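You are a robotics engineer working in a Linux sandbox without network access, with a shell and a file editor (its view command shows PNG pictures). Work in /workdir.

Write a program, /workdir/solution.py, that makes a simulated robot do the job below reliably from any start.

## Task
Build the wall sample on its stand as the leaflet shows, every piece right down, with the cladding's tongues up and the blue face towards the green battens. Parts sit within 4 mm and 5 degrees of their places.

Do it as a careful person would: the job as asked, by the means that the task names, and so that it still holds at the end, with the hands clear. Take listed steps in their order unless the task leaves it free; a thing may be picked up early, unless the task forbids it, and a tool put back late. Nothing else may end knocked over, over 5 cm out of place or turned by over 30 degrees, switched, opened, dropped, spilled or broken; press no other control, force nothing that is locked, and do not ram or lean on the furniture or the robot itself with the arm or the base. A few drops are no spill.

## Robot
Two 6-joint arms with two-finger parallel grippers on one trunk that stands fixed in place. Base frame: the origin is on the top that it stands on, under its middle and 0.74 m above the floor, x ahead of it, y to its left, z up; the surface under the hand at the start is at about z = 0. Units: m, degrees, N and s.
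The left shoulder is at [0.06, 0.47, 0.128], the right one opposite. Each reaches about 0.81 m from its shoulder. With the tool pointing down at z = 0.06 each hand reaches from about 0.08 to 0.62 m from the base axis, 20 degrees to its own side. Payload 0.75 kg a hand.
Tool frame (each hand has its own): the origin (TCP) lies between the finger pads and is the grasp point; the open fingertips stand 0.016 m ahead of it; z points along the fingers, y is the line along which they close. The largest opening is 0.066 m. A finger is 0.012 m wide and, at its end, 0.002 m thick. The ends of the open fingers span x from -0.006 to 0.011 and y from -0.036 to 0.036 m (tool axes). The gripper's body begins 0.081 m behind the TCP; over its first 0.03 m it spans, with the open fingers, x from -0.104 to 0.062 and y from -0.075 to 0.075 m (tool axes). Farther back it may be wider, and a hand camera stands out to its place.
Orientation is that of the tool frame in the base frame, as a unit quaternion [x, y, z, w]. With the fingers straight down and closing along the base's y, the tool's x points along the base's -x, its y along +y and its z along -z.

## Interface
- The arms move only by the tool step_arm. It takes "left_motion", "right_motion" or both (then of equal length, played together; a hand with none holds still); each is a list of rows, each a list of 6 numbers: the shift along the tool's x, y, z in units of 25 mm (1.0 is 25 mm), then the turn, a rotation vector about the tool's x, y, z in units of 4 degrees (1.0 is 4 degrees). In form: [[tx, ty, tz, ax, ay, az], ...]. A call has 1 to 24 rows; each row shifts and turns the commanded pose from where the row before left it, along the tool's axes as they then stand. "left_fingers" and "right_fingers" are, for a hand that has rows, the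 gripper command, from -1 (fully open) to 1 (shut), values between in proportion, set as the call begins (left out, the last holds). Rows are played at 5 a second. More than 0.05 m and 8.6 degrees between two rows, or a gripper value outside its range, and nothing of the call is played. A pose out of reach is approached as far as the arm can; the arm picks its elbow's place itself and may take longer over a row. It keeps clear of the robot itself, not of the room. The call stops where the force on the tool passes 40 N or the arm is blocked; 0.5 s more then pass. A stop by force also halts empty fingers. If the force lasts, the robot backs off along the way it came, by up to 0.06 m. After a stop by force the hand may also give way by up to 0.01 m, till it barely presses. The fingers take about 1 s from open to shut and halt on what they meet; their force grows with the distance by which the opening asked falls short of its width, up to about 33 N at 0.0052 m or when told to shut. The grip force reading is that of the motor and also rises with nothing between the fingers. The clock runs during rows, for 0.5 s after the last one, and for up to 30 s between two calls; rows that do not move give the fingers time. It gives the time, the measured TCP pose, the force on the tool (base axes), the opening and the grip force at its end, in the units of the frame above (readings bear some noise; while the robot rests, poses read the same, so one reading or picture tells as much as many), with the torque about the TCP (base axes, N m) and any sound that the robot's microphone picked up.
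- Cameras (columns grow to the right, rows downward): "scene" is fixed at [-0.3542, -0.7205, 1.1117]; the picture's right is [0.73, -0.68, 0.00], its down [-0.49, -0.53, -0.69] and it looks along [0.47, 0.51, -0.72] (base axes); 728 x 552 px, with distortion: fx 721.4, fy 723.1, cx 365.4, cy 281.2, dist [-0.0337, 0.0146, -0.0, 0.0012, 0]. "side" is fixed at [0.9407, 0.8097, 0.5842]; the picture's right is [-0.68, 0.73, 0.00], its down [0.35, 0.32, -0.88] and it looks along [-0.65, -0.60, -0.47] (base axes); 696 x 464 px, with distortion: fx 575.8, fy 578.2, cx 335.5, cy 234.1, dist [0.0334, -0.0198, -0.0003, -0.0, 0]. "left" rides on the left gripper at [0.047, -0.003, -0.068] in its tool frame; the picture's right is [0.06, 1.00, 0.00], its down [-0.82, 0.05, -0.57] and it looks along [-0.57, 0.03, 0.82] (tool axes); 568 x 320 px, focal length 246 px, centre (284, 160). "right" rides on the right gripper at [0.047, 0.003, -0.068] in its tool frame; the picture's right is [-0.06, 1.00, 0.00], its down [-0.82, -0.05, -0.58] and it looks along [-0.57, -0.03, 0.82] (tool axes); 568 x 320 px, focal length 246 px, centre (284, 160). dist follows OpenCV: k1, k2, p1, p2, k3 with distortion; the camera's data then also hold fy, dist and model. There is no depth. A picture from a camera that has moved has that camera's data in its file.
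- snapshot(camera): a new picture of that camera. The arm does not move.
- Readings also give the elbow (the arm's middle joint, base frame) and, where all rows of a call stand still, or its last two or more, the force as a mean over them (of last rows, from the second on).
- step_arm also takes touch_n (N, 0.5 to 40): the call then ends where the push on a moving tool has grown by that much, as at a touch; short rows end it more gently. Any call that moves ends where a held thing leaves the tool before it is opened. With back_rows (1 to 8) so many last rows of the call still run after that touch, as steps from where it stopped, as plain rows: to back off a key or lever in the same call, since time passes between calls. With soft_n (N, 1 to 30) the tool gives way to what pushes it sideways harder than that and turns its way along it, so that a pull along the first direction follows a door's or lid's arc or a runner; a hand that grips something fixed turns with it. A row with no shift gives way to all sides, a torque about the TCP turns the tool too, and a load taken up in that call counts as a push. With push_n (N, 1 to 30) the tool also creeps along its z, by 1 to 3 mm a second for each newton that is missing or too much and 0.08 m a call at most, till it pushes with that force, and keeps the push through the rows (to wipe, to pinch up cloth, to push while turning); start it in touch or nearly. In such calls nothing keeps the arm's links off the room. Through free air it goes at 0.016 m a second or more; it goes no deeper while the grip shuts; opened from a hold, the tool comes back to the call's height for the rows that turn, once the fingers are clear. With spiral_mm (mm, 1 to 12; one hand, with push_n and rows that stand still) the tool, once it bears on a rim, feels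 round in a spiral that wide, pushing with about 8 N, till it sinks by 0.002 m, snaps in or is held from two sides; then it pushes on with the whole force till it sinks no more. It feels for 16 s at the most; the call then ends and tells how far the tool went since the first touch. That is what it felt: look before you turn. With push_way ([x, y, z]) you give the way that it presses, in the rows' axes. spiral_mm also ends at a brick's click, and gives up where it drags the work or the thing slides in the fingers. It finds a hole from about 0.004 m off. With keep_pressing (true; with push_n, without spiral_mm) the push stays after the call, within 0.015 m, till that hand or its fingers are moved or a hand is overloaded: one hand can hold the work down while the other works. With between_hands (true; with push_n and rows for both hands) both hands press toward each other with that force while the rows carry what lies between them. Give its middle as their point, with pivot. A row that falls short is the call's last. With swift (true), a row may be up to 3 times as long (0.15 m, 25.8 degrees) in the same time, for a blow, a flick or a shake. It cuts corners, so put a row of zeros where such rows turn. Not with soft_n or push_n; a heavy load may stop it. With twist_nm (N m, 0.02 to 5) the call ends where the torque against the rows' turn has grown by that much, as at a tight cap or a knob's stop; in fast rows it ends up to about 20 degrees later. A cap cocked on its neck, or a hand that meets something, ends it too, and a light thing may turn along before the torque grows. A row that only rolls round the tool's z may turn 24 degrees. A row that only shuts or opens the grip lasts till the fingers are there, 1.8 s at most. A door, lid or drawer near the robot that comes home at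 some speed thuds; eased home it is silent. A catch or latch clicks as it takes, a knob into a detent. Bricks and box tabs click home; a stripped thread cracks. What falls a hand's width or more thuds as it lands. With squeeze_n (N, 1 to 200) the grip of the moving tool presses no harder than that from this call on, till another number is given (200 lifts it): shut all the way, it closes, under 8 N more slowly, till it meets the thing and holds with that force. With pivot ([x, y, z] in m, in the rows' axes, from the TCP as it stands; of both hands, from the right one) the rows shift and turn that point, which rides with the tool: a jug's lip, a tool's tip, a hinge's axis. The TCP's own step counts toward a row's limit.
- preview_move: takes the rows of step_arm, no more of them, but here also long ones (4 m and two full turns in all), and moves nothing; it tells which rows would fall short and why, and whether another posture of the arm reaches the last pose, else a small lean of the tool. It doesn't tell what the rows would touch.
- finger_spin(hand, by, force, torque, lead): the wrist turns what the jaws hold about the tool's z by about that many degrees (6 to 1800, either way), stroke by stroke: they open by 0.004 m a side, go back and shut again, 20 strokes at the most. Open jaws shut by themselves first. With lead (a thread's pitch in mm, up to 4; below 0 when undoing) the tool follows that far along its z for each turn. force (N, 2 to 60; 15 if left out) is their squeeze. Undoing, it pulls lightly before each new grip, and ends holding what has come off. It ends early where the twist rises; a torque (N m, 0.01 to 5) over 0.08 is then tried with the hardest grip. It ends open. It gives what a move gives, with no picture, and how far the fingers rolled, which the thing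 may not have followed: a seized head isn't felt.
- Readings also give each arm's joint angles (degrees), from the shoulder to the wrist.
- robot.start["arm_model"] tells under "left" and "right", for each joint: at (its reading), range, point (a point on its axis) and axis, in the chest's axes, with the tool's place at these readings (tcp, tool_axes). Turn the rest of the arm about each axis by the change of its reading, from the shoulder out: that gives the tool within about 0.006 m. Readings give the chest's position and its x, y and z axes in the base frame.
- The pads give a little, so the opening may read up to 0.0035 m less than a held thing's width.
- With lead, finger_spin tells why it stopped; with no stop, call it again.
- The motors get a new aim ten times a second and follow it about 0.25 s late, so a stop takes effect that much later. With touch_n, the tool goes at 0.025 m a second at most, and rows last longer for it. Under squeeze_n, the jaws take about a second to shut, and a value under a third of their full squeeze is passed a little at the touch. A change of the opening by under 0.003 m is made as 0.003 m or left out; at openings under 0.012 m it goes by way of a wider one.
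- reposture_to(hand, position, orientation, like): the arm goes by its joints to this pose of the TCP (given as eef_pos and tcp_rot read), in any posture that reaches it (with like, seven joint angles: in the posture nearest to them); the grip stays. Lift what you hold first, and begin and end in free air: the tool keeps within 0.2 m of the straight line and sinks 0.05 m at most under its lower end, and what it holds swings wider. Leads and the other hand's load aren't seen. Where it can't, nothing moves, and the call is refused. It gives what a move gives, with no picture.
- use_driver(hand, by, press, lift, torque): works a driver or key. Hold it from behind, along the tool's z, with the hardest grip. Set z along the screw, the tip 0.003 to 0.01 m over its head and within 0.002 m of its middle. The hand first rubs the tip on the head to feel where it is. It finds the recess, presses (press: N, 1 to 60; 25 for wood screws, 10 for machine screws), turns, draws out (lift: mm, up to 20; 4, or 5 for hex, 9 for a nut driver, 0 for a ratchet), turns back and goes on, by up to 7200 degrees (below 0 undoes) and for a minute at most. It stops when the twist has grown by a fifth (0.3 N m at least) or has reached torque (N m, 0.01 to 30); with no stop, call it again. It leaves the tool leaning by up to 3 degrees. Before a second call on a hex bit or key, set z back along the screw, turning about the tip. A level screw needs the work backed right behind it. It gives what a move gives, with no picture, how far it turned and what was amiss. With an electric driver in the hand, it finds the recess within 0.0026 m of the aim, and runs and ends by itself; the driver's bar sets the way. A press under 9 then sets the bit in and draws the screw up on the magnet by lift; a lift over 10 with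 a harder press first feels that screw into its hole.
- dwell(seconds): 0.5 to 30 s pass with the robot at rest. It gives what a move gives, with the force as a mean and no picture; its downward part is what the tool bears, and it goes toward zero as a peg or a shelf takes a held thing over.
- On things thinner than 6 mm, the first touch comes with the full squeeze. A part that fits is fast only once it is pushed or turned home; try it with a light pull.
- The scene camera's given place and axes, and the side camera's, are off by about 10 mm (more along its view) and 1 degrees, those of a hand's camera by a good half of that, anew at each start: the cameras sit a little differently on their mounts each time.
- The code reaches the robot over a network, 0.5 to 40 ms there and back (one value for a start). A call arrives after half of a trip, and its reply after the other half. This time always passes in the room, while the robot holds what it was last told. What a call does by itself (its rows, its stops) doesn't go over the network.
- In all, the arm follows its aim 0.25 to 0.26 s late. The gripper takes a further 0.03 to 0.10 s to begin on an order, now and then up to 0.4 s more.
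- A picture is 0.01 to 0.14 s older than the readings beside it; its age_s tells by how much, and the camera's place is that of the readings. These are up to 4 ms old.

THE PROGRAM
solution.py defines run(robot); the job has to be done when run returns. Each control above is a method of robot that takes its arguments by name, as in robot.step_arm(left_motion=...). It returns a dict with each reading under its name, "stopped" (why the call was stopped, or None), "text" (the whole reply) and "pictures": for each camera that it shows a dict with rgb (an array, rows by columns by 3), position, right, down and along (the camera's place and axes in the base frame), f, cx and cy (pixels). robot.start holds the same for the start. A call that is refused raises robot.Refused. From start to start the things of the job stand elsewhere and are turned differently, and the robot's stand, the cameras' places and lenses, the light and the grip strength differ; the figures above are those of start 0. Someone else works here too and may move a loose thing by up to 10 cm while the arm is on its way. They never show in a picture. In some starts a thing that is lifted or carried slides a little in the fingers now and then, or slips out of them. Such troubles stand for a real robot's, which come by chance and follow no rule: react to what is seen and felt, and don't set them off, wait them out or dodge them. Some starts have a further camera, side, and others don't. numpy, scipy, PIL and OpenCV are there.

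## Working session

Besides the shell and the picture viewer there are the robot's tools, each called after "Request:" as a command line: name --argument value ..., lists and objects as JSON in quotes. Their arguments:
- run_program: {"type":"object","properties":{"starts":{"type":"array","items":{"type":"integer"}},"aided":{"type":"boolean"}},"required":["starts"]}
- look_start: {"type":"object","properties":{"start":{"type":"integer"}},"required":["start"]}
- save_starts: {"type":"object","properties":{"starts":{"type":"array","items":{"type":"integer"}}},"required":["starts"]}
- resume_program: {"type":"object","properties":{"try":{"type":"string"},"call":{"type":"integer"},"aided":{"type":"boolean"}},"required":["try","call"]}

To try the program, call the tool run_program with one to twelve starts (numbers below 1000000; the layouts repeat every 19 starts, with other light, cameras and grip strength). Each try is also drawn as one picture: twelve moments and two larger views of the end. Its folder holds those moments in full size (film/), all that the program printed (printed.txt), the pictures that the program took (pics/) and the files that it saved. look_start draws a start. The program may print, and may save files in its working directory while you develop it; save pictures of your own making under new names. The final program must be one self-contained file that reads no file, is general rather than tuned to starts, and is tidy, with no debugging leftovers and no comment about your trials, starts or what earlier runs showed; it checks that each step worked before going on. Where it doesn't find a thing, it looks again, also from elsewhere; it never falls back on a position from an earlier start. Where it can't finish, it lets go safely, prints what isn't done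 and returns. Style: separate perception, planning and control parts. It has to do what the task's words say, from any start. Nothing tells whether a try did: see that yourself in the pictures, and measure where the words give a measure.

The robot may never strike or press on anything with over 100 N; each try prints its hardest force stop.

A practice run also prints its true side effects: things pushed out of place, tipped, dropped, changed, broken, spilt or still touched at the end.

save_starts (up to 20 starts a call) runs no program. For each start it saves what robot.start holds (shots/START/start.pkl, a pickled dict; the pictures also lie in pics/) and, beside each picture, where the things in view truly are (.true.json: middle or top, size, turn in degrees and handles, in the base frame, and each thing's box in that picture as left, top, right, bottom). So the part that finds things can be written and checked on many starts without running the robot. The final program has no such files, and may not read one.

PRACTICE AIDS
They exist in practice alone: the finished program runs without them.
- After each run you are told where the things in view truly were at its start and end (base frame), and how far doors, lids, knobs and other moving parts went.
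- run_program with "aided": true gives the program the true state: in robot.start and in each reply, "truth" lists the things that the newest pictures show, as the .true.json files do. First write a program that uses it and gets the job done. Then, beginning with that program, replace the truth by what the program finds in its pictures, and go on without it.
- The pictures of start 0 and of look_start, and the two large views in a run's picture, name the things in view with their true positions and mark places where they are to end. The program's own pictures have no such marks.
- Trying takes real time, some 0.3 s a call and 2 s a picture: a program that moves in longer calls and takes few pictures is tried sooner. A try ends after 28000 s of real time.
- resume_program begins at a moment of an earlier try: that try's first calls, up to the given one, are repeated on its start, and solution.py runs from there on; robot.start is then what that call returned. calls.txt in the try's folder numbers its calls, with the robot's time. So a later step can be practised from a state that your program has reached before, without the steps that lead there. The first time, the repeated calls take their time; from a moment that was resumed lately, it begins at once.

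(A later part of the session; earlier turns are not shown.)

```bash
cd /workdir; cat src/00*.py src/10_geometry.py src/20_things.py 2>/dev/null
```

```text
"""Builds the wall sample on its stand, using both arms and their hand cameras.

The file has five parts:
  models      poses, boxes, the shapes of the things and the arms' kinematics
  perception  finds the things by colour, then tracks their edges and calibrates the arms on them
  planning    grasps, regrasps on the table, viewpoints and collision-free routes
  control     moves the soft joints to where they are wanted
  job         the leaflet's steps, each one checked before the next
Lengths are in metres and angles in radians; tables of dimensions are in millimetres and degrees.
"""
from contextlib import suppress
from copy import copy
from dataclasses import dataclass, replace
from functools import cache

import cv2
import numpy as np
from scipy.ndimage import maximum_filter
from scipy.spatial.transform import Rotation

MM = 1e-3
DEG = np.pi / 180
X, Y, Z = 0, 1, 2


# ======================================================================================
# Models
# ======================================================================================

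def shift(offset):
    """Poses that only translate; like turn(), it takes whole arrays."""
    offset = np.asarray(offset, float)
    pose = np.tile(np.eye(4), offset.shape[:-1] + (1, 1))
    pose[..., :3, 3] = offset
    return pose


def turn(axis, angle):
    angle = np.asarray(angle, float)
    i, j = (axis + 1) % 3, (axis + 2) % 3
    pose = np.tile(np.eye(4), angle.shape + (1, 1))
    pose[..., i, i] = pose[..., j, j] = np.cos(angle)
    pose[..., j, i] = np.sin(angle)
    pose[..., i, j] = -np.sin(angle)
    return pose


def raised(height):
    return shift(np.multiply.outer(height, [0, 0, 1]))


def inverse(pose):
    result = np.zeros_like(pose)
    result[..., :3, :3] = pose[..., :3, :3].swapaxes(-1, -2)
    result[..., :3, 3:] = -result[..., :3, :3] @ pose[..., :3, 3:]
    result[..., 3, 3] = 1
    return result


def transform(pose, points):
    return points @ pose[..., :3, :3].swapaxes(-1, -2) + pose[..., None, :3, 3]


def pose_of(vector):
    """The pose of six numbers: a translation, then a rotation vector."""
    pose = shift(vector[:3])
    pose[:3, :3] = cv2.Rodrigues(np.array(vector[3:], float))[0]
    return pose


def vector_of(pose):
    return np.r_[pose[:3, 3], Rotation.from_matrix(pose[:3, :3]).as_rotvec()]


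def adjoint(pose):
    """Turns a small motion in the axes of pose into a twist about the base origin."""
    rotation = pose[:3, :3]
    return np.block([[rotation, np.cross(pose[:3, 3], rotation.T).T], [np.zeros((3, 3)), rotation]])


def norm(vectors):
    return np.linalg.norm(vectors, axis=-1)


def spread(mm, degrees):
    """Standard deviations of a pose, along and about its three axes."""
    return np.r_[np.broadcast_to(mm, 3) * MM, np.broadcast_to(degrees, 3) * DEG]




@dataclass
class Boxes:
    """Oriented boxes: poses (..., n, 4, 4) of their middles and half sizes (n, 3)."""
    poses: np.ndarray
    halves: np.ndarray

    @staticmethod
    def of(*limits):
        """From rows of (x0, x1, y0, y1, z0, z1) in millimetres."""
        limits = np.reshape(limits, (-1, 3, 2)) * MM
        return Boxes(shift(limits.mean(2)), np.abs(limits[..., 1] - limits[..., 0]) / 2)

    @staticmethod
    def join(groups):
        return Boxes(np.concatenate([g.poses for g in groups], -3), np.concatenate([g.halves for g in groups]))

    def __getitem__(self, which):
        return Boxes(self.poses[..., which, :, :], self.halves[which])

    def at(self, pose):
        return Boxes(pose[..., None, :, :] @ self.poses, self.halves)

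    def grown(self, margin):
        return Boxes(self.poses, self.halves + margin)

    def corners(self):
        return transform(self.poses, CORNERS * self.halves[:, None])

    def bottom(self):
        depth = (np.abs(self.poses[..., 2, :3]) * self.halves).sum(-1)
        return (self.poses[..., 2, 3] - depth).min(-1)

    def top(self):
        return self.corners()[..., 2].max((-1, -2))

    def edges(self):
        pairs = [(a, b) for a in range(8) for b in range(a) if bin(a ^ b).count("1") == 1]
        return self.corners()[:, pairs].reshape(-1, 2, 3)

    def local(self, points):
        """Coordinates (3, boxes, points) of points in the axes of each box."""
        to_local = inverse(self.poses).swapaxes(0, 1)[:3]
        return to_local[..., :3] @ points.T + to_local[..., 3:]

    def distance(self, points):
        """Signed distance of each point from the nearest box, taken along that box's axes."""
        return (np.abs(self.local(points)) - self.halves.T[..., None]).max(0).min(0)

    def hide(self, eye, points):
        """Which points the boxes hide from the eye."""
        start = self.local(points)
        ray = self.local(eye[None]) - start + 1e-12
        middle, reach = -start / ray, self.halves.T[..., None] / np.abs(ray)
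        enter, leave = (middle - reach).max(0), (middle + reach).min(0)
        return ((leave > np.maximum(enter, 0)) & (enter < 1)).any(0)

    def gap(self, others, enough=0.06):
        """Least separation from the other boxes (negative in overlap), for each leading index."""
        mine = self.poses.reshape(-1, len(self.halves), 4, 4)
        outside = np.maximum(np.abs(others.local(mine[..., :3, 3].reshape(-1, 3))) - others.halves.T[..., None], 0)
        rough = np.square(outside).sum(0).reshape(len(others.halves), len(mine), len(self.halves))
        other, case, box = np.nonzero(rough < (norm(self.halves) + enough) ** 2)
        gaps = separation(inverse(others.poses)[other] @ mine[case, box], others.halves[other], self.halves[box])
        least = np.full(len(mine), enough)
        np.minimum.at(least, case, gaps)
        return least.reshape(self.poses.shape[:-3])


def separation(poses, half_a, half_b):
    """Separating-axis distance between boxes at the origin and boxes at poses."""
    rotation, offset = poses[:, :3, :3], poses[:, :3, 3]
    size = np.abs(rotation)
    face_a = np.abs(offset) - half_a - (size * half_b[:, None]).sum(2)
    face_b = np.abs((rotation * offset[..., None]).sum(1)) - half_b - (size * half_a[..., None]).sum(1)
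    i, j = [1, 2, 0], [2, 0, 1]
    across = (np.abs(offset[:, j, None] * rotation[:, i] - offset[:, i, None] * rotation[:, j])
              - half_a[:, i, None] * size[:, j] - half_a[:, j, None] * size[:, i]
              - half_b[:, None, i] * size[:, :, j] - half_b[:, None, j] * size[:, :, i])
    across = (across - 1e-6) / np.sqrt(np.maximum(1 - size ** 2, 1e-12))
    return np.maximum(np.maximum(face_a, face_b).max(1), across.max((1, 2)))


# ---- The arms ------------------------------------------------------------------------

HANDS = ("left", "right")
ELBOW = np.array([0.06, 0, 0.3])
FOREARM, WRIST_TO_TCP = 0.3, 0.2
FULL_OPENING = 0.066
JOINT_RANGE = np.array([[-62, 76], [-85, 68], [22, 156], [-150, 150], [15, 121], [-166, 166]]) * DEG
FOLD, MOST_FOLD = np.array([0, 0, 1, 0, 0.19, 0]), 160.5 * DEG  # elbow and wrist together bring the hand to the shoulder

ARM_FOOT = Boxes.of((-100, 100, -100, 100, -128, -104), (-210, -60, -60, 60, -128, -70), (-70, 70, -70, 70, -104, 35))
UPPER_ARM = Boxes.of((-28, 28, -45, 45, 40, 270), (-28, 90, -45, 45, 270, 330))
LOWER_ARM = Boxes.of((-32, 32, -38, 38, -25, 262))
PALM = Boxes.of((-25, 25, -75, 75, -100, -72), (25, 62, -11, 11, -92, -69), (-110, -25, -27, 27, -138, -88),
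                (-35, 35, -35, 35, -230, -100))
FINGER = ((-7, 10, 4.5, 6, 16), (-10, 11, 7.5, -2, 6), (-14, 14, 11, -10, -2), (-18, 18, 15, -21, -10),
          (-22, 22, 19, -32, -21), (-25, 25, 22, -50, -32), (-29, 29, 26, -72, -50))
MAST = Boxes.of((-55, 48, -48, 48, 0, 90), (-120, 25, -30, 30, 90, 330), (-260, -25, -90, 90, 330, 900))


def finger_boxes(opening):
    half = opening / 2 / MM
    return Boxes.of(*[(x0, x1, side * half, side * (half + thick), z0, z1)
                      for x0, x1, thick, z0, z1 in FINGER for side in (-1, 1)])


def hand_boxes(opening):
    return Boxes.join([finger_boxes(opening), PALM])


def link_frames(shoulder, q):
    """Frames after each joint, the last one moved on to the TCP, for joint angles (..., 6)."""
    waist = shift(shoulder) @ turn(Z, q[..., 0])
    upper = waist @ turn(Y, q[..., 1])
    elbow = upper @ shift(ELBOW) @ turn(Y, q[..., 2])
    lower = elbow @ turn(Z, q[..., 3])
    wrist = lower @ raised(FOREARM) @ turn(Y, q[..., 4])
    return waist, upper, elbow, lower, wrist, wrist @ turn(Z, q[..., 5]) @ raised(WRIST_TO_TCP)


def joint_angles(shoulder, tool):
    """Inverse kinematics, elbow up; a pose out of reach gives an elbow outside JOINT_RANGE."""
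    wrist = tool[..., :3, 3] - WRIST_TO_TCP * tool[..., :3, 2] - shoulder
    upper, crook = norm(ELBOW), np.arctan2(ELBOW[0], ELBOW[2])
    bend = np.arccos(np.clip((norm(wrist) ** 2 - upper ** 2 - FOREARM ** 2) / (2 * upper * FOREARM), -1, 1))
    lean = (np.arctan2(norm(wrist[..., :2]), wrist[..., 2])
            - np.arctan2(FOREARM * np.sin(bend), upper + FOREARM * np.cos(bend)))
    waist = np.arctan2(wrist[..., 1], wrist[..., 0])
    rest = turn(Y, -lean - bend) @ turn(Z, -waist) @ tool
    return np.stack([waist, lean - crook, bend + crook, np.arctan2(rest[..., 1, 2], rest[..., 0, 2]),
                     np.arccos(np.clip(rest[..., 2, 2], -1, 1)), np.arctan2(rest[..., 2, 1], -rest[..., 2, 0])], -1)


def mirrored(hand, q):
    """The posture of this hand that mirrors a posture of the right one."""
    return q * [-1, 1, 1, -1, 1, -1] if hand == "left" else q


def read_pose(reply, hand):
    pose = shift(reply[f"{hand}_eef_pos"])
    pose[:3, :3] = Rotation.from_quat(reply[f"{hand}_tcp_rot"]).as_matrix()
    return pose


def camera_pose(picture):
    pose = shift(picture["position"])
    pose[:3, :3] = Rotation.from_matrix(np.c_[picture["right"], picture["down"], picture["along"]]).as_matrix()
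    return pose


# ---- The things ----------------------------------------------------------------------
# Each kind is drawn upright, with the origin in the middle of its underside.

TABLE, DARK, WHITE, PINE, CEDAR, WOOL, GREEN, BROWN, BLUE = range(9)

HALF_TURN = turn(Z, np.pi)
UPRIGHT = np.eye(4)
ON_FACE = [turn(Y, np.pi / 2), turn(Y, -np.pi / 2)]
ON_SIDE = [turn(X, np.pi / 2), turn(X, -np.pi / 2)]
UPSIDE_DOWN = turn(X, np.pi)


def outline(x0, x1, y0, y1, z):
    ring = np.array([(x0, y0, z), (x1, y0, z), (x1, y1, z), (x0, y1, z)]) * MM
    return np.stack([ring, np.roll(ring, 1, 0)], 1)


def prism(half_profile, half_length):
    """The edges of a bar along y, from one half of its (x, z) profile."""
    profile = np.r_[half_profile, np.multiply(half_profile, [-1, 1])[::-1]]
    near, far = (np.insert(profile, Y, y, 1) * MM for y in (-half_length, half_length))
    return np.concatenate([np.stack(pair, 1) for pair in ((near, far), (near, np.roll(near, 1, 0)), (far, np.roll(far, 1, 0)))])


class Kind:
    """The shape of a thing, with what the cameras and the fingers can use of it.

    colours  one for each box
    marks    outlines of slots and holes
    rests    the ways it can lie on the table
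    grips    (closing axis, width, points between the pads)
    twins    the turns about its middle that leave it as it was
    bulk     further boxes that take up room but have no edges to go by
    core     for a chamfered thing, boxes that lie inside it; its marks are then all of its edges
    """

    def __init__(self, name, boxes, colours, marks=(), rests=(UPRIGHT,), grips=(), twins=(UPRIGHT, HALF_TURN), bulk=(), core=None):
        self.name, self.boxes, self.colours, self.grips = name, boxes, np.array(colours), grips
        self.solid = Boxes.join([boxes, Boxes.of(*bulk)])
        self.height, self.volume = boxes.top(), 8 * boxes.halves.prod(1).sum()
        self.middle = boxes.poses[0, :3, 3] * [0, 0, 1]
        self.twins = [shift(self.middle) @ twin @ shift(-self.middle) for twin in twins]
        self.rests = [self.laid(rest) for rest in rests]
        self.core = core or boxes
        edges = np.concatenate(marks if core else [boxes.edges(), *marks])
        self.edges = edges[np.unique(np.c_[edges.sum(1), np.abs(edges[:, 0] - edges[:, 1])].round(5),
                                     axis=0, return_index=True)[1]]
        spots = np.array([np.roll([side, a, b], axis) for axis in (X, Y, Z) for side in (-1, 1)
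                          for a in (-0.6, 0, 0.6) for b in (-0.6, 0, 0.6)])
        self.skin = transform(boxes.poses, spots * (boxes.halves[:, None] + 0.5 * MM)).reshape(-1, 3)
        self.skin_colours = np.repeat(colours, len(spots))

    def laid(self, rotation):
        """The pose with this rotation that rests on z = 0 with its middle over the origin."""
        pose = rotation @ shift(-self.middle)
        return raised(-self.solid.at(pose).bottom()) @ pose

    def same(self, a, b):
        return any(np.allclose(a @ twin, b, atol=1e-4) for twin in self.twins)

    def centre(self, pose):
        return transform(pose, self.middle[None])[..., 0, :]

    def footing(self, pose):
        """A level frame under the thing's middle, at the height of its lowest corner."""
        return shift([*self.centre(pose)[:2], self.boxes.at(pose).bottom()])

    def lookalikes(self, pose):
        """Poses that could be taken for this one: rolled over, turned end for end or slid along its length."""
        length = self.boxes.halves[0].argmax()
        ups = np.array([(rest @ twin)[2, :3] for rest in self.rests for twin in self.twins])
        moves = [turn(length, np.pi / 2), turn(length, -np.pi / 2), turn(length, np.pi), turn(np.abs(pose[2, :3]).argmax(), np.pi),
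                 shift(np.eye(3)[length] * 0.015), shift(np.eye(3)[length] * -0.015)]
        found = [pose]
        for other in pose @ shift(self.middle) @ moves @ shift(-self.middle):
            other = raised(self.boxes.at(pose).bottom() - self.boxes.at(other).bottom()) @ other
            if (ups @ other[2, :3]).max() > 0.7 and not any(self.same(other, earlier) for earlier in found):
                found.append(other)
        return found[1:]

    def propped(self, pose):
        """Poses of a lying thing with one end or both on something low."""
        across = np.cross([0, 0, 1], pose[:3, self.boxes.halves[0].argmax()])
        for angle, lift in ((12, 0), (-12, 0), (25, 0), (-25, 0), (0, 30)) if norm(across) > 0.9 else ((0, 20),):
            tipped = shift(self.centre(pose)) @ pose_of(np.r_[0, 0, 0, across * angle * DEG]) @ shift(-self.centre(pose)) @ pose
            yield raised(lift * MM - self.boxes.at(tipped).bottom()) @ tipped

    def levelled(self, pose):
        """The nearest pose in which the thing lies flat on the table, and the angle by which it differs."""
        up = pose[2, :3]
        axis = np.sign(up) * (np.arange(3) == np.abs(up).argmax())
        angle = np.arccos(min(axis @ up, 1))
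        rotation = shift(-pose[:3, 3]) @ pose @ pose_of(np.r_[0, 0, 0, np.cross(axis, up) / np.sinc(angle / np.pi)])
        return shift(self.centre(pose) * [1, 1, 0]) @ self.laid(rotation), angle


def block(x, y, z0, z1):
    return -x / 2, x / 2, -y / 2, y / 2, z0, z1


def sheet_grips(thickness, height):
    return [(X, thickness, [(0, y, height - depth) for y in (0, -18, 18) for depth in (22, 14, 7)])]


ALL_TWINS = (UPRIGHT, HALF_TURN, UPSIDE_DOWN, HALF_TURN @ UPSIDE_DOWN)
SHEET_RESTS = (UPRIGHT, ON_SIDE[0], ON_FACE[0])

PLASTER = Kind("plasterboard", Boxes.of(block(12.5, 152, 0, 120)), [WHITE], rests=SHEET_RESTS,
               grips=sheet_grips(12.5, 120), twins=ALL_TWINS)
STRAND = Kind("strand board", Boxes.of(block(15, 152, 0, 157)), [PINE], rests=SHEET_RESTS,
              grips=sheet_grips(15, 157), twins=ALL_TWINS)
FIBRE = Kind("fibre board", Boxes.of((-11, 0, -76, 76, 0, 172), (0, 11, -76, 76, 0, 172)), [BROWN, BLUE],
             rests=(UPRIGHT, ON_SIDE[0], *ON_FACE), grips=sheet_grips(22, 172), twins=(UPRIGHT, UPSIDE_DOWN))
CLADDING = Kind("cladding board", Boxes.of(block(19, 152, 0, 40), block(6, 152, 40, 46)), [CEDAR, CEDAR],
                marks=[prism([(3.5, 6.5), (3.5, 0), (8.3, 0), (9.5, 1.2), (9.5, 38.3), (7.5, 40.3), (3, 40.3), (3, 45), (1.8, 46)], 76)],
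                core=Boxes.of(block(19, 152, 1.2, 38.3), block(15, 152, 0, 40.3), block(6, 152, 40, 45), block(3.6, 152, 45, 46)),
                rests=(UPRIGHT, ON_FACE[0], ON_SIDE[0]),
                grips=[(X, 19, [(0, y, z) for y in (0, -20, 20, -32, 32, -48, 48) for z in (24, 33)]),
                       (Z, 46, [(x, y, 23) for y in (0, -40, 40) for x in (-10, 10)])])
BATTEN = Kind("batten", Boxes.of(block(25, 38, 0, 158)), [GREEN], rests=(UPRIGHT, ON_FACE[0], ON_SIDE[0]),
              grips=[(Y, 38, [(x, 0, z) for z in (140, 148, 154, 110) for x in (0, -6, 6)]),
                     (X, 25, [(0, 0, z) for z in (140, 148, 154, 110)])],
              twins=ALL_TWINS)
INSULATION = Kind("insulation block", Boxes.of(block(58, 60.5, 0, 119.5)), [WOOL], rests=(UPRIGHT, ON_FACE[0], ON_SIDE[0]),
                  grips=[(axis, width, [(0, 0, z) for z in (108, 85)]) for axis, width in ((X, 58), (Y, 60.5))],
                  twins=ALL_TWINS)
STUD = Kind("stud", Boxes.of(block(58, 45, 0, 120), block(30, 16, 120, 146)), [PINE, PINE],
            rests=(UPRIGHT, ON_FACE[0], ON_SIDE[0]),
            grips=[(Y, 16, [(0, 0, 139), (0, 0, 142)]), (X, 30, [(0, 0, 139), (0, 0, 142)]),
                   (Y, 45, [(0, 0, 105), (0, 0, 80)]), (X, 58, [(0, 0, 105), (0, 0, 80)])])
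PLATE = Kind("top plate", Boxes.of(block(58, 152, 0, 30)), [PINE],
             marks=[outline(-16, 16, 44.5 * s, 62 * s, z) for s in (-1, 1) for z in (0, 30)],
             rests=(UPRIGHT, ON_FACE[0], ON_SIDE[0]),
             grips=[(X, 58, [(0, y, z) for z in (21, 28) for y in (0, -20, 20, -45, 45)]), (Z, 30, [(0, y, 15) for y in (0, -30, 30)])],
             twins=ALL_TWINS)

STAND = Kind("stand",
             Boxes.of(block(230, 200, 0, 33.7), (-53, 5, -76, 76, 33.7, 64),
                      *[(-39, -9, 45.5 * s, 61.5 * s, 64, 80) for s in (-1, 1)],
                      *[(61.4, 87.1, 66.3 * s, 79.5 * s, 33.7, 158) for s in (-1, 1)]),
             [PINE] * 6,
             marks=[outline(x0, x1, -76.6, 76.6, 33.7) for x0, x1 in ((-90.3, -76), (-72.3, -56.5), (8.5, 31.5))]
             + [outline(34.8, 60.5, 25.1 * s, 64.2 * s, 33.7) for s in (-1, 1)], twins=(UPRIGHT,))
RACK = Kind("rack", Boxes.of(block(250, 190, 0, 24)), [DARK])
RACK_FLOOR = 6 * MM
RACK_SLOTS = [side @ shift([x * MM, 0, RACK_FLOOR]) for side in (UPRIGHT, HALF_TURN) for x in (95, 35, -25)]
RACK_POCKETS = [shift([x * MM, y * MM, RACK_FLOOR]) @ turn(Z, yaw) for x in (-90, 90) for y in (-45, 45) for yaw in (0, np.pi / 2)]
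LEAFLET = Kind("leaflet", Boxes.of((-210, 210, 0, 4, 2, 299)).at(shift([0, -0.094, 0]) @ turn(X, -27 * DEG)), [WHITE],
               twins=(UPRIGHT,), bulk=[(-208, 208, z / 2 - 86, 97 - z / 6, z - 30, z) for z in range(30, 241, 30)])
SHEETS = (FIBRE, STRAND, PLASTER)
```

```bash
cd /workdir; cat src/30_belief.py src/35_edges.py
```

```text
# ======================================================================================
# Perception
# ======================================================================================

class Belief:
    """One Gaussian over everything that is uncertain: arm errors and the poses of things."""

    def __init__(self):
        self.mean, self.cov = np.zeros(0), np.zeros((0, 0))

    def add(self, sigma):
        slot = len(self.mean) + np.arange(len(sigma))
        self.mean, self.cov = np.pad(self.mean, (0, len(sigma))), np.pad(self.cov, (0, len(sigma)))
        self.fade(slot, sigma)
        return slot

    def drop(self, slot):
        """Takes back the numbers that were added last."""
        self.mean, self.cov = self.mean[:slot[0]], self.cov[:slot[0], :slot[0]]

    def fade(self, slot, sigma, keep=0.0):
        """Keeps a share of what is known of these numbers and adds new uncertainty."""
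        self.mean[slot] *= keep
        self.cov[slot] *= keep
        self.cov[:, slot] *= keep
        self.cov[slot, slot] += np.square(sigma)


class ArmModel:
    """Where an arm and its camera truly are, given the joint angles that its motors read."""

    OFFSET = np.array([1.5, 1.2, 1.2, 2.5, 2.5, 2.5]) * DEG
    DRIFT = np.array([0.07, 0.07, 0.1, 0.12, 0.12, 0.1]) * DEG
    LOAD_FLEX = np.array([0, 0.1, 0.2, 0.2, 0.2, 0.1]) * DEG
    BASE = np.array([1.5, 1.5, 1.0]) * MM
    MOUNT = spread(5, 0.7)

    def __init__(self, start, hand, belief):
        self.hand, self.belief = hand, belief
        self.shoulder = np.add(start["arm_model"][hand]["point"][1], start["chest position"])
        self.range = np.sort(mirrored(hand, JOINT_RANGE.T), 0)
        self.nominal_mount = inverse(read_pose(start, hand)) @ camera_pose(start["pictures"][hand])
        self.offset, self.drift, self.base, self.mount = map(belief.add, (self.OFFSET, self.DRIFT, self.BASE, self.MOUNT))
        self.read(start)
        self.seen_at, self.table_shade = self.q, None
        self.troubles = []  # postures in which a step went wrong

    def read(self, reply):
        self.q = joint_angles(self.shoulder, read_pose(reply, self.hand))
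        self.opening = reply[f"{self.hand}_gripper_width"]

    def errors(self):
        mean = self.belief.mean
        return self.shoulder + mean[self.base], mean[self.offset] + mean[self.drift]

    def frames(self, q=None):
        shoulder, offset = self.errors()
        return link_frames(shoulder, (self.q if q is None else q) + offset)

    def pose(self, q=None):
        return self.frames(q)[-1]

    def camera_mount(self):
        return self.nominal_mount @ pose_of(self.belief.mean[self.mount])

    def solve(self, tool):
        """The joint readings at which the tool truly has this pose."""
        shoulder, offset = self.errors()
        return joint_angles(shoulder, tool) - offset

    def slack(self, q):
        """How far the nearest joint is from the end of its range."""
        return np.minimum(np.minimum(q - self.range[0], self.range[1] - q).min(-1), MOST_FOLD - q @ FOLD)

    def links(self, q=None):
        frames = self.frames(q)
        return Boxes.join([UPPER_ARM.at(frames[1]), LOWER_ARM.at(frames[3])])

    def foot(self):
        return ARM_FOOT.at(shift(self.shoulder))

    def boxes(self, q=None):
        return Boxes.join([self.links(q), hand_boxes(self.opening).at(self.pose(q))])

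    def jacobian(self, q=None):
        """The twist of the tool for a change of each uncertain number."""
        result = np.zeros((6, len(self.belief.mean)))
        axes = [adjoint(frame)[:, 3 + axis] for frame, axis in zip(self.frames(q), (Z, Y, Y, Z, Y, Z))]
        result[:, self.offset] = result[:, self.drift] = np.transpose(axes)
        result[:3, self.base] = np.eye(3)
        return result

    def moved_to(self, q):
        """The part of the error that depends on posture fades as the posture changes."""
        keep = np.exp(-norm(q - self.seen_at) / 0.6)
        self.belief.fade(self.drift, self.DRIFT * np.sqrt(1 - keep ** 2), keep)
        self.seen_at = q

    def load_changed(self):
        self.belief.fade(self.drift, self.LOAD_FLEX, 0.5)


class Body:
    """A thing whose pose is tracked, on the table or relative to a carrier (a hand or the stand)."""

    def __init__(self, kind, belief, pose, sigma):
        self.kind, self.belief = kind, belief
        self.slot = belief.add(sigma)
        self.put(pose, sigma)

    def put(self, pose, sigma, carrier=None, pivot=None):
        """Starts afresh from this pose; sigma holds in the axes of pivot (the thing's footing if left out)."""
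        pivot = self.kind.footing(pose) if pivot is None else pivot
        self.carrier = carrier
        self.pivot = pivot if carrier is None else inverse(carrier.pose()) @ pivot
        self.rest = inverse(pivot) @ pose
        self.belief.fade(self.slot, sigma)

    def frame(self):
        local = self.pivot @ pose_of(self.belief.mean[self.slot])
        return local if self.carrier is None else self.carrier.pose() @ local

    def pose(self):
        return self.frame() @ self.rest

    def on_carrier(self):
        return inverse(self.carrier.pose()) @ self.pose()

    def boxes(self):
        return self.kind.solid.at(self.pose())

    def jacobian(self):
        result = np.zeros((6, len(self.belief.mean))) if self.carrier is None else self.carrier.jacobian()
        result[:, self.slot] = adjoint(self.frame())
        return result

    def loosen(self, sigma):
        self.belief.fade(self.slot, sigma, 1.0)


# ---- Pictures and edges --------------------------------------------------------------

FINGER_OUTLINE = np.array([(x, y, z) for x0, x1, thick, z in ((-6.5, 8.5, 3, 17), (-23, 23, 19, -32), (-29, 29, 26, -50))
                           for x in (x0, x1) for y in (-0.3, thick)]) * MM
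SAMPLE_SPACING = 8


class View:
    """A hand camera's picture, with the postures that both arms had when it was taken."""

    def __init__(self, picture, arm, other):
        self.arm, self.opening = arm, arm.opening
        self.q = joint_angles(arm.shoulder, camera_pose(picture) @ inverse(arm.nominal_mount))
        self.robot = Boxes.join([other.boxes().grown(0.003), other.foot(), arm.foot(), arm.links(), MAST])
        self.lens = np.array([[picture["f"], 0, picture["cx"] - 0.5],
                              [0, picture.get("fy", picture["f"]), picture["cy"] - 0.5], [0, 0, 1]])
        rgb = picture["rgb"]
        if "dist" in picture:
            rgb = cv2.undistort(rgb, self.lens, np.array(picture["dist"], float))
        self.image = cv2.GaussianBlur(rgb.astype(np.float32) / 255, (0, 0), 0.5)
        self.refresh()

    def refresh(self):
        """Takes on the present calibration."""
        mount = self.arm.camera_mount()
        self.camera = self.arm.pose(self.q) @ mount
        covered = np.zeros(self.image.shape[:2], np.uint8)
        for side in (-1, 1):
            finger = (FINGER_OUTLINE + [0, self.opening / 2, 0]) * [1, side, 1]
            cv2.fillConvexPoly(covered, cv2.convexHull(self.pixels(transform(inverse(mount), finger)).astype(np.int32)), 1)
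        self.usable = cv2.dilate(covered, np.ones((9, 9), np.uint8), borderType=cv2.BORDER_CONSTANT, borderValue=1) == 0

    def jacobian(self):
        result = self.arm.jacobian(self.q)
        result[:, self.arm.mount] = adjoint(self.arm.pose(self.q) @ self.arm.camera_mount())
        return result

    def pixels(self, local):
        return (local / np.maximum(local[:, 2:], 0.005)) @ self.lens[:2].T

    def locate(self, points, occluders):
        """Pixels of points in the base frame, and which of them are in plain sight."""
        pixels = self.pixels(transform(inverse(self.camera), points))
        columns, rows = np.clip(pixels.round(), 0, np.array(self.usable.shape[::-1]) - 1).astype(int).T
        seen = self.usable[rows, columns] & ((points - self.camera[:3, 3]) @ self.camera[:3, 2] > 0.02)
        if seen.any():
            seen[seen] = ~Boxes.join([occluders, self.robot]).hide(self.camera[:3, 3], points[seen])
        return pixels, seen

    def share_seen(self, kind, pose, occluders):
        """How much of a thing is in sight, weighted by its nearness."""
        return self.locate(transform(pose, kind.skin), occluders)[1].mean() / norm(kind.centre(pose) - self.camera[:3, 3])

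    def shades_at(self, points, occluders):
        pixels, seen = self.locate(points, occluders)
        columns, rows = pixels[seen].round().astype(int).T
        return shades(self.image[rows, columns]), seen

    def clear_of_robot(self):
        """The pixels that show neither fingers nor the rest of the robot."""
        covered = np.zeros(self.image.shape[:2], np.uint8)
        for corners in transform(inverse(self.camera), self.robot.corners()):
            if corners[:, 2].min() > 0.01:
                cv2.fillConvexPoly(covered, cv2.convexHull(self.pixels(corners).astype(np.int32)), 1)
        return self.usable & (covered == 0)


@dataclass
class EdgeSamples:
    """Short pieces of a thing's edges as a view should show them."""
    pixels: np.ndarray
    along: np.ndarray   # half of each piece, in pixels
    normal: np.ndarray  # one step across it: a pixel, or more from so near that the model's flaws show
    slope: np.ndarray   # steps across the edge for a small motion of the thing, in its own axes
    weight: np.ndarray  # inverse variance of a piece that is found


def edge_samples(view, kind, pose, occluders):
    eye = transform(inverse(pose), view.camera[None, :3, 3])[0]
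    rays = kind.edges - eye
    depth, focal = norm(rays), view.lens[0, 0]
    angle = norm(rays[:, 0] / depth[:, :1] - rays[:, 1] / depth[:, 1:])
    count = np.minimum(np.round(angle * focal / SAMPLE_SPACING), 40).astype(int)
    edge = np.repeat(np.arange(len(count)), count)
    share = (np.arange(len(edge)) - (np.cumsum(count) - count)[edge] + np.array([[0.15], [0.85]])) / count[edge]
    share = share * depth[edge, 0] / (share * depth[edge, 0] + (1 - share) * depth[edge, 1])
    ends = kind.edges[edge, 0] + share[..., None] * (kind.edges[edge, 1] - kind.edges[edge, 0])

    solid = Boxes.join([occluders, kind.core.at(pose)]).grown(-0.3 * MM)
    pixels, seen = view.locate(transform(pose, ends.reshape(-1, 3)), solid)
    seen = seen.reshape(2, -1).all(0)
    pixels, points, edge = pixels.reshape(2, -1, 2)[:, seen], ends.mean(0)[seen], edge[seen]
    along, pixels = (pixels[1] - pixels[0]) / 2, pixels.mean(0)
    tangent = along / norm(along)[:, None]
    normal = tangent[:, ::-1] * [-1, 1]

    to_camera = inverse(view.camera) @ pose
    local = transform(to_camera, points)
    push = focal / local[:, 2:] * np.c_[normal, -(normal * local[:, :2]).sum(1) / local[:, 2]] @ to_camera[:3, :3]

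    step = np.maximum(0.5 * MM * norm(push), 1)[:, None]
    push /= step
    across, lengthwise = (np.abs(axis @ pixels.T - (axis * pixels).sum(1)[:, None]) for axis in (normal / step, tangent))
    crowded = ((across < 2.5) & (lengthwise < 0.75 * SAMPLE_SPACING) & (np.abs(tangent @ tangent.T) > 0.9)
               & (edge[:, None] != edge)).any(1)
    shared = 0.2 ** 2 + (0.3 * MM * norm(push)) ** 2 + 0.6 ** 2 * crowded
    weight = 1 / (0.3 ** 2 + shared * np.bincount(edge, minlength=1)[edge])
    return EdgeSamples(pixels, along, normal * step, np.c_[push, np.cross(points, push)], weight)


def edge_peaks(image, samples, radius):
    """For each sample, the offsets across it at which the picture has its clearest edges, and their clarity."""
    steps = np.arange(-radius - 1, radius + 2)
    grid = (samples.pixels[:, None, None] + steps[:, None, None] * samples.normal[:, None, None]
            + np.linspace(-1, 1, 5)[:, None] * samples.along[:, None, None]).astype(np.float32)
    profile = cv2.remap(image, grid.reshape(len(grid), -1, 2), None, cv2.INTER_LINEAR, borderMode=cv2.BORDER_REPLICATE)
    profile = np.ascontiguousarray(profile.reshape(len(grid), len(steps), 5, 3).transpose(2, 3, 0, 1)).mean(0)
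    step = np.sqrt(np.square(profile[..., 2:] - profile[..., :-2]).sum(0))
    contrast = step / ((profile[..., 2:] + profile[..., :-2]).mean(0) / 2 + 0.15)
    before, after = np.roll(step, 1, 1), np.roll(step, -1, 1)
    peak = (step > before) & (step >= after)
    peak[:, [0, -1]] = False
    fraction = np.clip(0.5 * (after - before) / np.maximum(2 * step - after - before, 1e-6), -0.5, 0.5)
    clarity = peak * contrast ** 2 / (contrast ** 2 + 0.18 ** 2)
    clearest = np.arange(len(grid))[:, None], np.argsort(-clarity, 1)[:, :3 + radius // 4]
    return (steps[1:-1] + fraction)[clearest].astype(np.float32), clarity[clearest]


def nearest_peaks(offsets, clarity, expected, width):
    """The peak that best fits each expected offset (..., n), and how well it does."""
    merit = np.log(clarity + 1e-9) - np.square(offsets - expected[..., None].astype(np.float32)) / (2 * width ** 2)
    best = merit.argmax(-1)
    return offsets[np.arange(len(offsets)), best], np.exp(np.take_along_axis(merit, best[..., None], -1)[..., 0])


def best_motion(slope, offsets, clarity, weight, rng):
    """The motion that lays most samples on edges, in units of the prior's spread."""
    radius = int(np.abs(offsets).max()) + 6
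    reach = np.linalg.svd(slope, compute_uv=False) / np.sqrt(len(slope))
    tries = rng.normal(size=(int(min(40 * np.prod(np.maximum(reach / 1.2, 1)), 12000)), 6))
    tries[0] = 0
    if len(tries) > 40:
        some = np.arange(0, len(slope), 1 + len(slope) // 250)
        field = nearest_peaks(offsets[some], clarity[some], np.arange(-radius, radius + 1)[:, None], 2.2)[1]
        cells = np.clip(np.rint(tries @ slope[some].T).astype(int) + radius, 0, 2 * radius)
        tries = tries[np.argsort(0.5 * (tries ** 2).sum(1) - field[cells, np.arange(len(some))].sum(1))[:40]]
    motions = tries[:40 if reach[0] > 1.2 else 6]
    for width in (2.5, 1.8, 1.3, 1.0, 1.0):
        found, merit = nearest_peaks(offsets, clarity, motions @ slope.T, width)
        pull = (merit * weight / width ** 2)[..., None] * slope
        motions = np.linalg.solve(slope.T @ pull + np.eye(6), (found[:, None] @ pull).swapaxes(1, 2))[..., 0]
    return motions[np.argmax(merit.sum(1) - (motions ** 2).sum(1))]


@dataclass
class Fit:
    """A pose that lays a thing's edges on those of pictures."""
    pose: np.ndarray
    count: int = 0                  # edge samples in sight
    quality: float = 0.0            # how well they lie on edges, from 0 to 1
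    information: np.ndarray = None  # normal equations for a motion in the thing's own axes
    gradient: np.ndarray = None


def fit_pose(views, kind, expected, cov, occluders, rng):
    """Searches around the expected pose, as far as its covariance (in its own axes) allows."""
    values, axes = np.linalg.eigh(cov)
    root = axes * np.sqrt(np.maximum(values, 1e-12))
    pose = expected
    for scale in (1.0, 0.2, 0.0):
        sampled = [(view, edge_samples(view, kind, pose, occluders)) for view in views]
        sampled = [(view, samples) for view, samples in sampled if len(samples.weight)]
        if sum(len(samples.weight) for _, samples in sampled) < 8:
            return Fit(expected)
        slope = np.concatenate([samples.slope for _, samples in sampled])
        weight = np.concatenate([samples.weight for _, samples in sampled])
        radius = int(min(4 + 2.5 * scale * np.percentile(norm(slope @ root), 90), 44))
        offsets, clarity = map(np.concatenate, zip(*[edge_peaks(view.image, samples, radius) for view, samples in sampled]))
        if scale == 1:
            pose = pose @ pose_of(root @ best_motion(slope @ root, offsets, clarity, weight, rng))
        elif scale:
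            prior, motion = np.linalg.solve(root, vector_of(inverse(pose) @ expected)), np.zeros(6)
            for width in (2.0, 1.4, 1.0, 1.0):
                found, merit = nearest_peaks(offsets, clarity, slope @ root @ motion, width)
                pull = (merit * weight)[:, None] * slope @ root
                motion = np.linalg.solve(pull.T @ slope @ root + np.eye(6), pull.T @ found + prior)
            pose = pose @ pose_of(root @ motion)
    found, merit = nearest_peaks(offsets, clarity, np.zeros(len(weight)), 1.0)
    pull = (merit * weight)[:, None] * slope
    return Fit(pose, len(merit), merit.mean(), pull.T @ slope, pull.T @ found)


def relative_jacobian(view, body):
    """The body's motion against the camera, in the body's axes, for a change of each uncertain number."""
    return adjoint(inverse(body.pose())) @ (body.jacobian() - view.jacobian())


def absorb(belief, view, body, fit):
    """Iterated Kalman update with the pose that the fit gives the body relative to the camera."""
    seen, prior = inverse(view.camera) @ fit.pose, belief.mean.copy()
    for _ in range(3):
        slope = relative_jacobian(view, body)
        camera = view.arm.pose(view.q) @ view.arm.camera_mount()
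        miss = vector_of(inverse(camera @ seen) @ body.pose()) + slope @ (prior - belief.mean)
        gain = belief.cov @ slope.T @ np.linalg.inv(np.eye(6) + fit.information @ slope @ belief.cov @ slope.T)
        belief.mean = prior + gain @ (fit.gradient - fit.information @ miss)
    belief.cov -= gain @ fit.information @ slope @ belief.cov
    belief.cov = (belief.cov + belief.cov.T) / 2
    view.refresh()
```

```bash
cd /workdir; cat src/45_scene.py src/57_view.py
```

```text
# ---- The scene -----------------------------------------------------------------------

LOOSE_PARTS = [INSULATION, PLATE] + [STUD] * 2 + [BATTEN] * 2 + [CLADDING] * 3
FLAT, LEANING, ASKEW = spread([4, 4, 0.3], [0.15, 0.15, 4]), spread([4, 4, 0.8], [2, 2, 4]), spread(4, 4)
NUDGE, CREEP = spread([7, 7, 1], [1, 1, 5]), spread([0.4, 0.4, 0], [0, 0, 0.15])
GRIPPED, SLIP, WOBBLE = spread([2, 0.7, 2], [0.7, 2, 0.7]), spread([6, 0.5, 6], [0.5, 7, 0.5]), spread([0.4, 0.2, 0.4], [0.15, 0.4, 0.15])
GOOD_FIT = 0.4


class Scene:
    """What is known of the arms and the things, kept up to date from the hand cameras."""

    def __init__(self, start):
        self.belief, self.rng = Belief(), np.random.default_rng(0)
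        self.arms = {hand: ArmModel(start, hand, self.belief) for hand in HANDS}
        self.bodies, self.lost = [], []
        self.missing = [STAND, LEAFLET, RACK, *SHEETS, *LOOSE_PARTS]
        self.table = None

    def other(self, arm):
        return self.arms["left" if arm.hand == "right" else "right"]

    def all_of(self, kind):
        return [body for body in self.bodies if body.kind is kind]

    def on(self, carrier):
        return [body for body in self.bodies if body.carrier is carrier]

    def things(self, *left_out):
        return Boxes.join([MAST] + [body.boxes() for body in self.bodies if body not in left_out and body.carrier not in self.lost])

    def obstacles(self, arm):
        other = self.other(arm)
        return Boxes.join([self.things(*self.on(arm)), other.boxes(), other.foot()])

    def carried(self, arm):
        """The hand and what it holds, in the tool's axes."""
        return Boxes.join([hand_boxes(arm.opening)] + [body.kind.boxes.at(body.on_carrier()) for body in self.on(arm)])

    def lose(self, body):
        body.put(body.pose(), FLAT)
        self.bodies.remove(body)
        self.lost.append(body)
        self.missing.append(body.kind)

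    # Tracking

    def track(self, view, body, extra=None):
        """Fits a body in one view, within what is known of it and an extra spread."""
        slope = relative_jacobian(view, body)
        cov = slope @ self.belief.cov @ slope.T
        if extra is not None:
            axes = adjoint(inverse(body.rest))
            cov = cov + axes * extra ** 2 @ axes.T
        return fit_pose([view], body.kind, body.pose(), cov, self.things(body), self.rng)

    def observe(self, view, bodies, may_move=False):
        """Refines the poses of these bodies; gives the quality of the fit for each one that should be in sight."""
        view.arm.moved_to(view.q)
        view.refresh()
        qualities = {}
        for body in bodies:
            fit = self.track(view, body)
            if fit.count < 15:
                continue
            if may_move:
                doubt = SLIP if isinstance(body.carrier, ArmModel) else NUDGE
                moved = self.track(view, body, doubt)
                if moved.quality > GOOD_FIT and moved.quality > fit.quality + 0.04 + 3 / fit.count:
                    body.loosen(2 * doubt)
                    fit = moved
            if fit.quality > GOOD_FIT:
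                absorb(self.belief, view, body, fit)
            qualities[body] = fit.quality
        return qualities

    def check(self, view, bodies):
        """Follows these bodies, and counts those as missing that are plainly not where they were."""
        for body, quality in self.observe(view, bodies, may_move=True).items():
            count, _, bare = colour_match([view], body.kind, body.pose(), self.things(body))
            if quality < GOOD_FIT and count >= 10 and bare > 0.4:
                self.lose(body)

    def check_table(self, view):
        self.check(view, self.on(None))

    def likeliest(self, views, kind, pose, margin, *left_out):
        """This pose, or a lookalike of it that fits better by the margin."""
        merit = self.fit(views, kind, pose, spread(1, 1), *left_out)[0]
        for _ in range(3 if kind in LOOSE_PARTS else 0):
            rival = max((self.fit(views, kind, other, spread(5, 4), *left_out) for other in kind.lookalikes(pose)), key=lambda fit: fit[0])
            if rival[0] < merit + margin:
                break
            merit, pose = rival
        return pose

    def reconsider(self, view, body):
        """Tells from close by whether a loose body lies as was thought, and corrects it if not."""
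        pose = self.likeliest([view], body.kind, body.pose(), 0.1, body)
        if not np.allclose(pose, body.pose()):
            body.put(pose, LEANING)

    def find_released(self, views, body, pose):
        """Finds a body that was let go at this pose or somewhere above it; gives the merit of the fit."""
        for view in views:
            self.observe(view, [body.carrier], may_move=True)
        heights = np.arange(0, max(body.pose()[2, 3] - pose[2, 3], 0) + 0.004, 0.008)
        fits = [self.fit(views, body.kind, raised(height) @ pose, spread([1, 1.5, 3], 1.2), body) for height in heights]
        merit, found = max(fits, key=lambda fit: fit[0])
        body.put(found, spread(1, 0.7), body.carrier)
        for view in views:
            self.observe(view, [body])
        return merit

    # Finding

    def calibrate(self, views):
        """Finds the stand while the arms are still uncalibrated, and calibrates them on it."""
        for arm in self.arms.values():
            arm.table_shade = table_shade([view for view in views if view.arm is arm])
        volume = Volume(views)
        trials = []
        for _, pose in sorted(volume.candidates(STAND, UPRIGHT, volume.table_top(), self.rng), key=lambda c: -c[0])[:8]:
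            stand = Body(STAND, self.belief, pose, FLAT * [3, 3, 1, 1, 1, 1.5])
            known = self.belief.mean.copy(), self.belief.cov.copy()
            order = sorted(views, key=lambda view: -view.share_seen(STAND, pose, MAST))
            quality = sum(q for view in order[:4] for q in self.observe(view, [stand]).values() if q > GOOD_FIT)
            trials.append((quality, stand.pose()))
            self.belief.mean, self.belief.cov = known
            self.belief.drop(stand.slot)
        quality, pose = max(trials, key=lambda trial: trial[0], default=(0, None))
        if quality > 3 * GOOD_FIT:
            stand = self.add(STAND, pose, FLAT)
            for view in sorted(views, key=lambda view: -view.share_seen(STAND, pose, MAST)):
                self.observe(view, [stand])

    def search(self, views):
        """Looks for the missing things in these views, the large ones first, and refines those found."""
        for view in views:
            view.refresh()
        volume, before = Volume(views), list(self.bodies)
        if self.table is None:
            self.table = volume.table_top()
        for group in ([STAND, LEAFLET, RACK], SHEETS, LOOSE_PARTS):
            for thorough in (False, True):
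                for body in self.bodies:
                    volume.take(body.boxes())
                found = [(*self.fit(self.best_views(views, kind, pose), kind, pose, sigma), handicap, kind)
                         for kind in dict.fromkeys(group) if kind in self.missing
                         for pose, sigma, handicap in self.proposals(kind, volume, thorough)]
                for merit, pose, _, kind in sorted(found, key=lambda match: match[2] - match[0]):
                    needed = 0.15 if not kind.grips else 0.3 if thorough else 0.42
                    clear = kind.boxes.at(pose).gap(self.things(*self.all_of(RACK))) > -0.006
                    if kind in self.missing and merit > needed and clear:
                        self.add(kind, *self.settled(kind, pose, views))
        for view in views:
            self.observe(view, [body for body in self.bodies if body not in before])

    def proposals(self, kind, volume, thorough):
        """(pose, spread, handicap) for the likely places of a thing; a thorough search has it propped up as well."""
        peaks = [peak for rest in kind.rests for peak in volume.candidates(kind, rest, self.table, self.rng)]
        if kind is LEAFLET:
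            peaks = [(score, pose) for score, pose in peaks if pose[:2, 1] @ pose[:2, 3] > 0]
        peaks.sort(key=lambda peak: -peak[0])
        yaw = np.clip(0.6 / norm(kind.boxes.halves[0]), 2.5, 9)
        for score, pose in peaks[:12 * self.missing.count(kind)]:
            handicap = 0 if kind.grips else peaks[0][0] - score
            if score > peaks[0][0] - 0.35:
                yield pose, spread([5, 5, 2], [2, 2, yaw]) if kind.grips else spread([7, 7, 1], [0.3, 0.3, yaw]), handicap
                if thorough and kind.grips:
                    yield from ((propped, spread(7, [5, 5, 8]), 0.02) for propped in kind.propped(pose))
        stances = (UPRIGHT, HALF_TURN, turn(Y, 0.13), turn(Y, -0.13))
        places = [slot @ stance for slot in RACK_SLOTS for stance in stances] if kind in SHEETS else RACK_POCKETS if kind is BATTEN else []
        for rack in self.all_of(RACK):
            yield from ((rack.pose() @ place, spread([2, 2, 0.5], 1), 0) for place in places)

    def best_views(self, views, kind, pose):
        things = self.things()
        return sorted(views, key=lambda view: -view.share_seen(kind, pose, things))[:6]

    def fit(self, views, kind, pose, sigma, *left_out):
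        """The pose near this one that fits the edges best, with its merit by edges and colours."""
        axes, things = adjoint(inverse(pose) @ kind.footing(pose)), self.things(*left_out)
        fit = fit_pose(views, kind, pose, axes * sigma ** 2 @ axes.T, things, self.rng)
        _, alike, bare = colour_match(views, kind, fit.pose, things)
        return fit.quality * np.sqrt(alike) * min(1.2 - 2.5 * bare, 1) * min(fit.count / 60, 1), fit.pose

    def settled(self, kind, pose, views):
        """The pose and its spread: flat on the table, unless the views show it leaning or lying on something."""
        views, things = self.best_views(views, kind, pose), self.things()
        pose = self.likeliest(views, kind, pose, 0.02)
        merit, flat = self.fit(views, kind, kind.levelled(pose)[0], FLAT)
        choices = [(merit + 0.04 * (kind.boxes.at(flat).gap(things) > -0.004), kind.levelled(flat)[0], FLAT)]
        if kind.grips:
            bottom = kind.boxes.at(pose).bottom()
            for ground, sigma in ((0, LEANING), (RACK_FLOOR, LEANING), (max(bottom, RACK_FLOOR), ASKEW)):
                merit, found = self.fit(views, kind, raised(ground - bottom) @ pose, sigma)
                if kind.boxes.at(found).bottom() > -0.004:
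                    choices.append((merit - 0.03 * (sigma is ASKEW), found, sigma))
        return max(choices, key=lambda choice: choice[0])[1:]

    def add(self, kind, pose, sigma):
        body = next((body for body in self.lost if body.kind is kind), None) or Body(kind, self.belief, pose, sigma)
        body.put(pose, sigma)
        self.lost = [other for other in self.lost if other is not body]
        self.missing.remove(kind)
        self.bodies.append(body)
        return body


# ---- Viewpoints ----------------------------------------------------------------------

# Postures of the right arm, mirrored for the left: out of the way, and looking over the table from all sides.
PARKED = np.array([-20, -35, 95, 0, 115, 0]) * DEG
SURVEY = np.array([[-32, 0, 66, 41, 120, 99], [-35, -39, 96, -22, 105, -98], [-23, 1, 52, -13, 118, -99],
                   [-15, -11, 78, -1, 117, -81], [9, 8, 55, 14, 112, -84], [45, 19, 41, 14, 119, -83],
                   [58, -25, 94, -16, 108, -48], [68, -38, 88, 24, 105, 65], [71, -21, 72, 26, 105, 90],
                   [66, -18, 88, -18, 111, 90], [70, 2, 59, 3, 98, 99], [51, 20, 44, 39, 96, 93],
                   [52, -10, 77, 3, 118, 88], [28, -3, 73, -14, 117, 82]]) * DEG
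SURVEY_HEIGHT = 0.29


def imagined(view, q):
    """The view as it would be in another posture, without its picture."""
    other = copy(view)
    other.q = q
    other.refresh()
    return other


def survey_near(views, spots, things, count):
    """(arm, posture) for those survey postures that show most of the table around these spots."""
    points = (np.array(spots)[:, None] * [1, 1, 0] + np.mgrid[-0.1:0.11:0.05, -0.1:0.11:0.05, 0.03:1].reshape(3, -1).T).reshape(-1, 3)
    options = [imagined(view, q) for view in views for q in mirrored(view.arm.hand, SURVEY)]
    merit = [(view.locate(points, things)[1] / norm(points - view.camera[:3, 3])).sum() for view in options]
    return [(options[i].arm, options[i].q) for i in sorted(np.argsort(merit)[-count:])]


def postures_facing(arm, target, obstacles, rng, count=3000):
    """Random postures, clear of the obstacles, in which the arm's camera faces the target; the nearest come first."""
    distance = np.sort(rng.uniform(0.2, 0.6, count))
    azimuth, pitch, roll = rng.uniform([-180, 95, -180], [180, 170, 180], (count, 3)).T * DEG
    cameras = shift(target) @ turn(Z, azimuth) @ turn(Y, pitch) @ raised(-distance) @ turn(Z, roll) @ turn(X, -8 * DEG)
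    q = arm.solve(cameras @ inverse(arm.camera_mount()))
    q = q[(arm.slack(q) > 3 * DEG) & (np.abs(q[:, 3]) < 100 * DEG)]
    return q[(clearance(arm, q, hand_boxes(FULL_OPENING), obstacles) > 0.04) & (hand_boxes(FULL_OPENING).at(arm.pose(q)).bottom() > 0.16)]


def expected_error(view, part, pose, stand, occluders):
    """How uncertain the view would leave the underside of a part at this pose against the stand."""
    cov = np.zeros((6, 6))
    for kind, at, hidden_by in ((part, pose, stand.boxes()), (STAND, stand.pose(), part.boxes.at(pose))):
        samples = edge_samples(view, kind, at, Boxes.join([occluders, hidden_by]))
        axes = adjoint(inverse(pose) @ at)
        cov += axes @ np.linalg.inv(samples.slope.T * samples.weight @ samples.slope + np.diag(spread(3, 2) ** -2)) @ axes.T
    return np.sqrt(np.diag(cov) @ np.square([1, 1, 0.5, 0.04, 0.03, part.boxes.halves[0, Y]]))


def viewpoints(scene, view, body, pose, swept):
    """Postures for the view's arm to watch the body arrive at pose, best first; swept is what the other arm takes up."""
    stand = scene.all_of(STAND)[0]
    target = (body.kind.centre(pose) + STAND.centre(stand.pose()) + [0, 0, 0.05]) / 2
    options = postures_facing(view.arm, target, Boxes.join([scene.things(), swept]), scene.rng)
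    options = np.r_[options[:30], options[30::1 + len(options) // 30]]
    occluders = Boxes.join([scene.things(body, stand), swept])
    return options[np.argsort([expected_error(imagined(view, q), body.kind, pose, stand, occluders) for q in options])]
```

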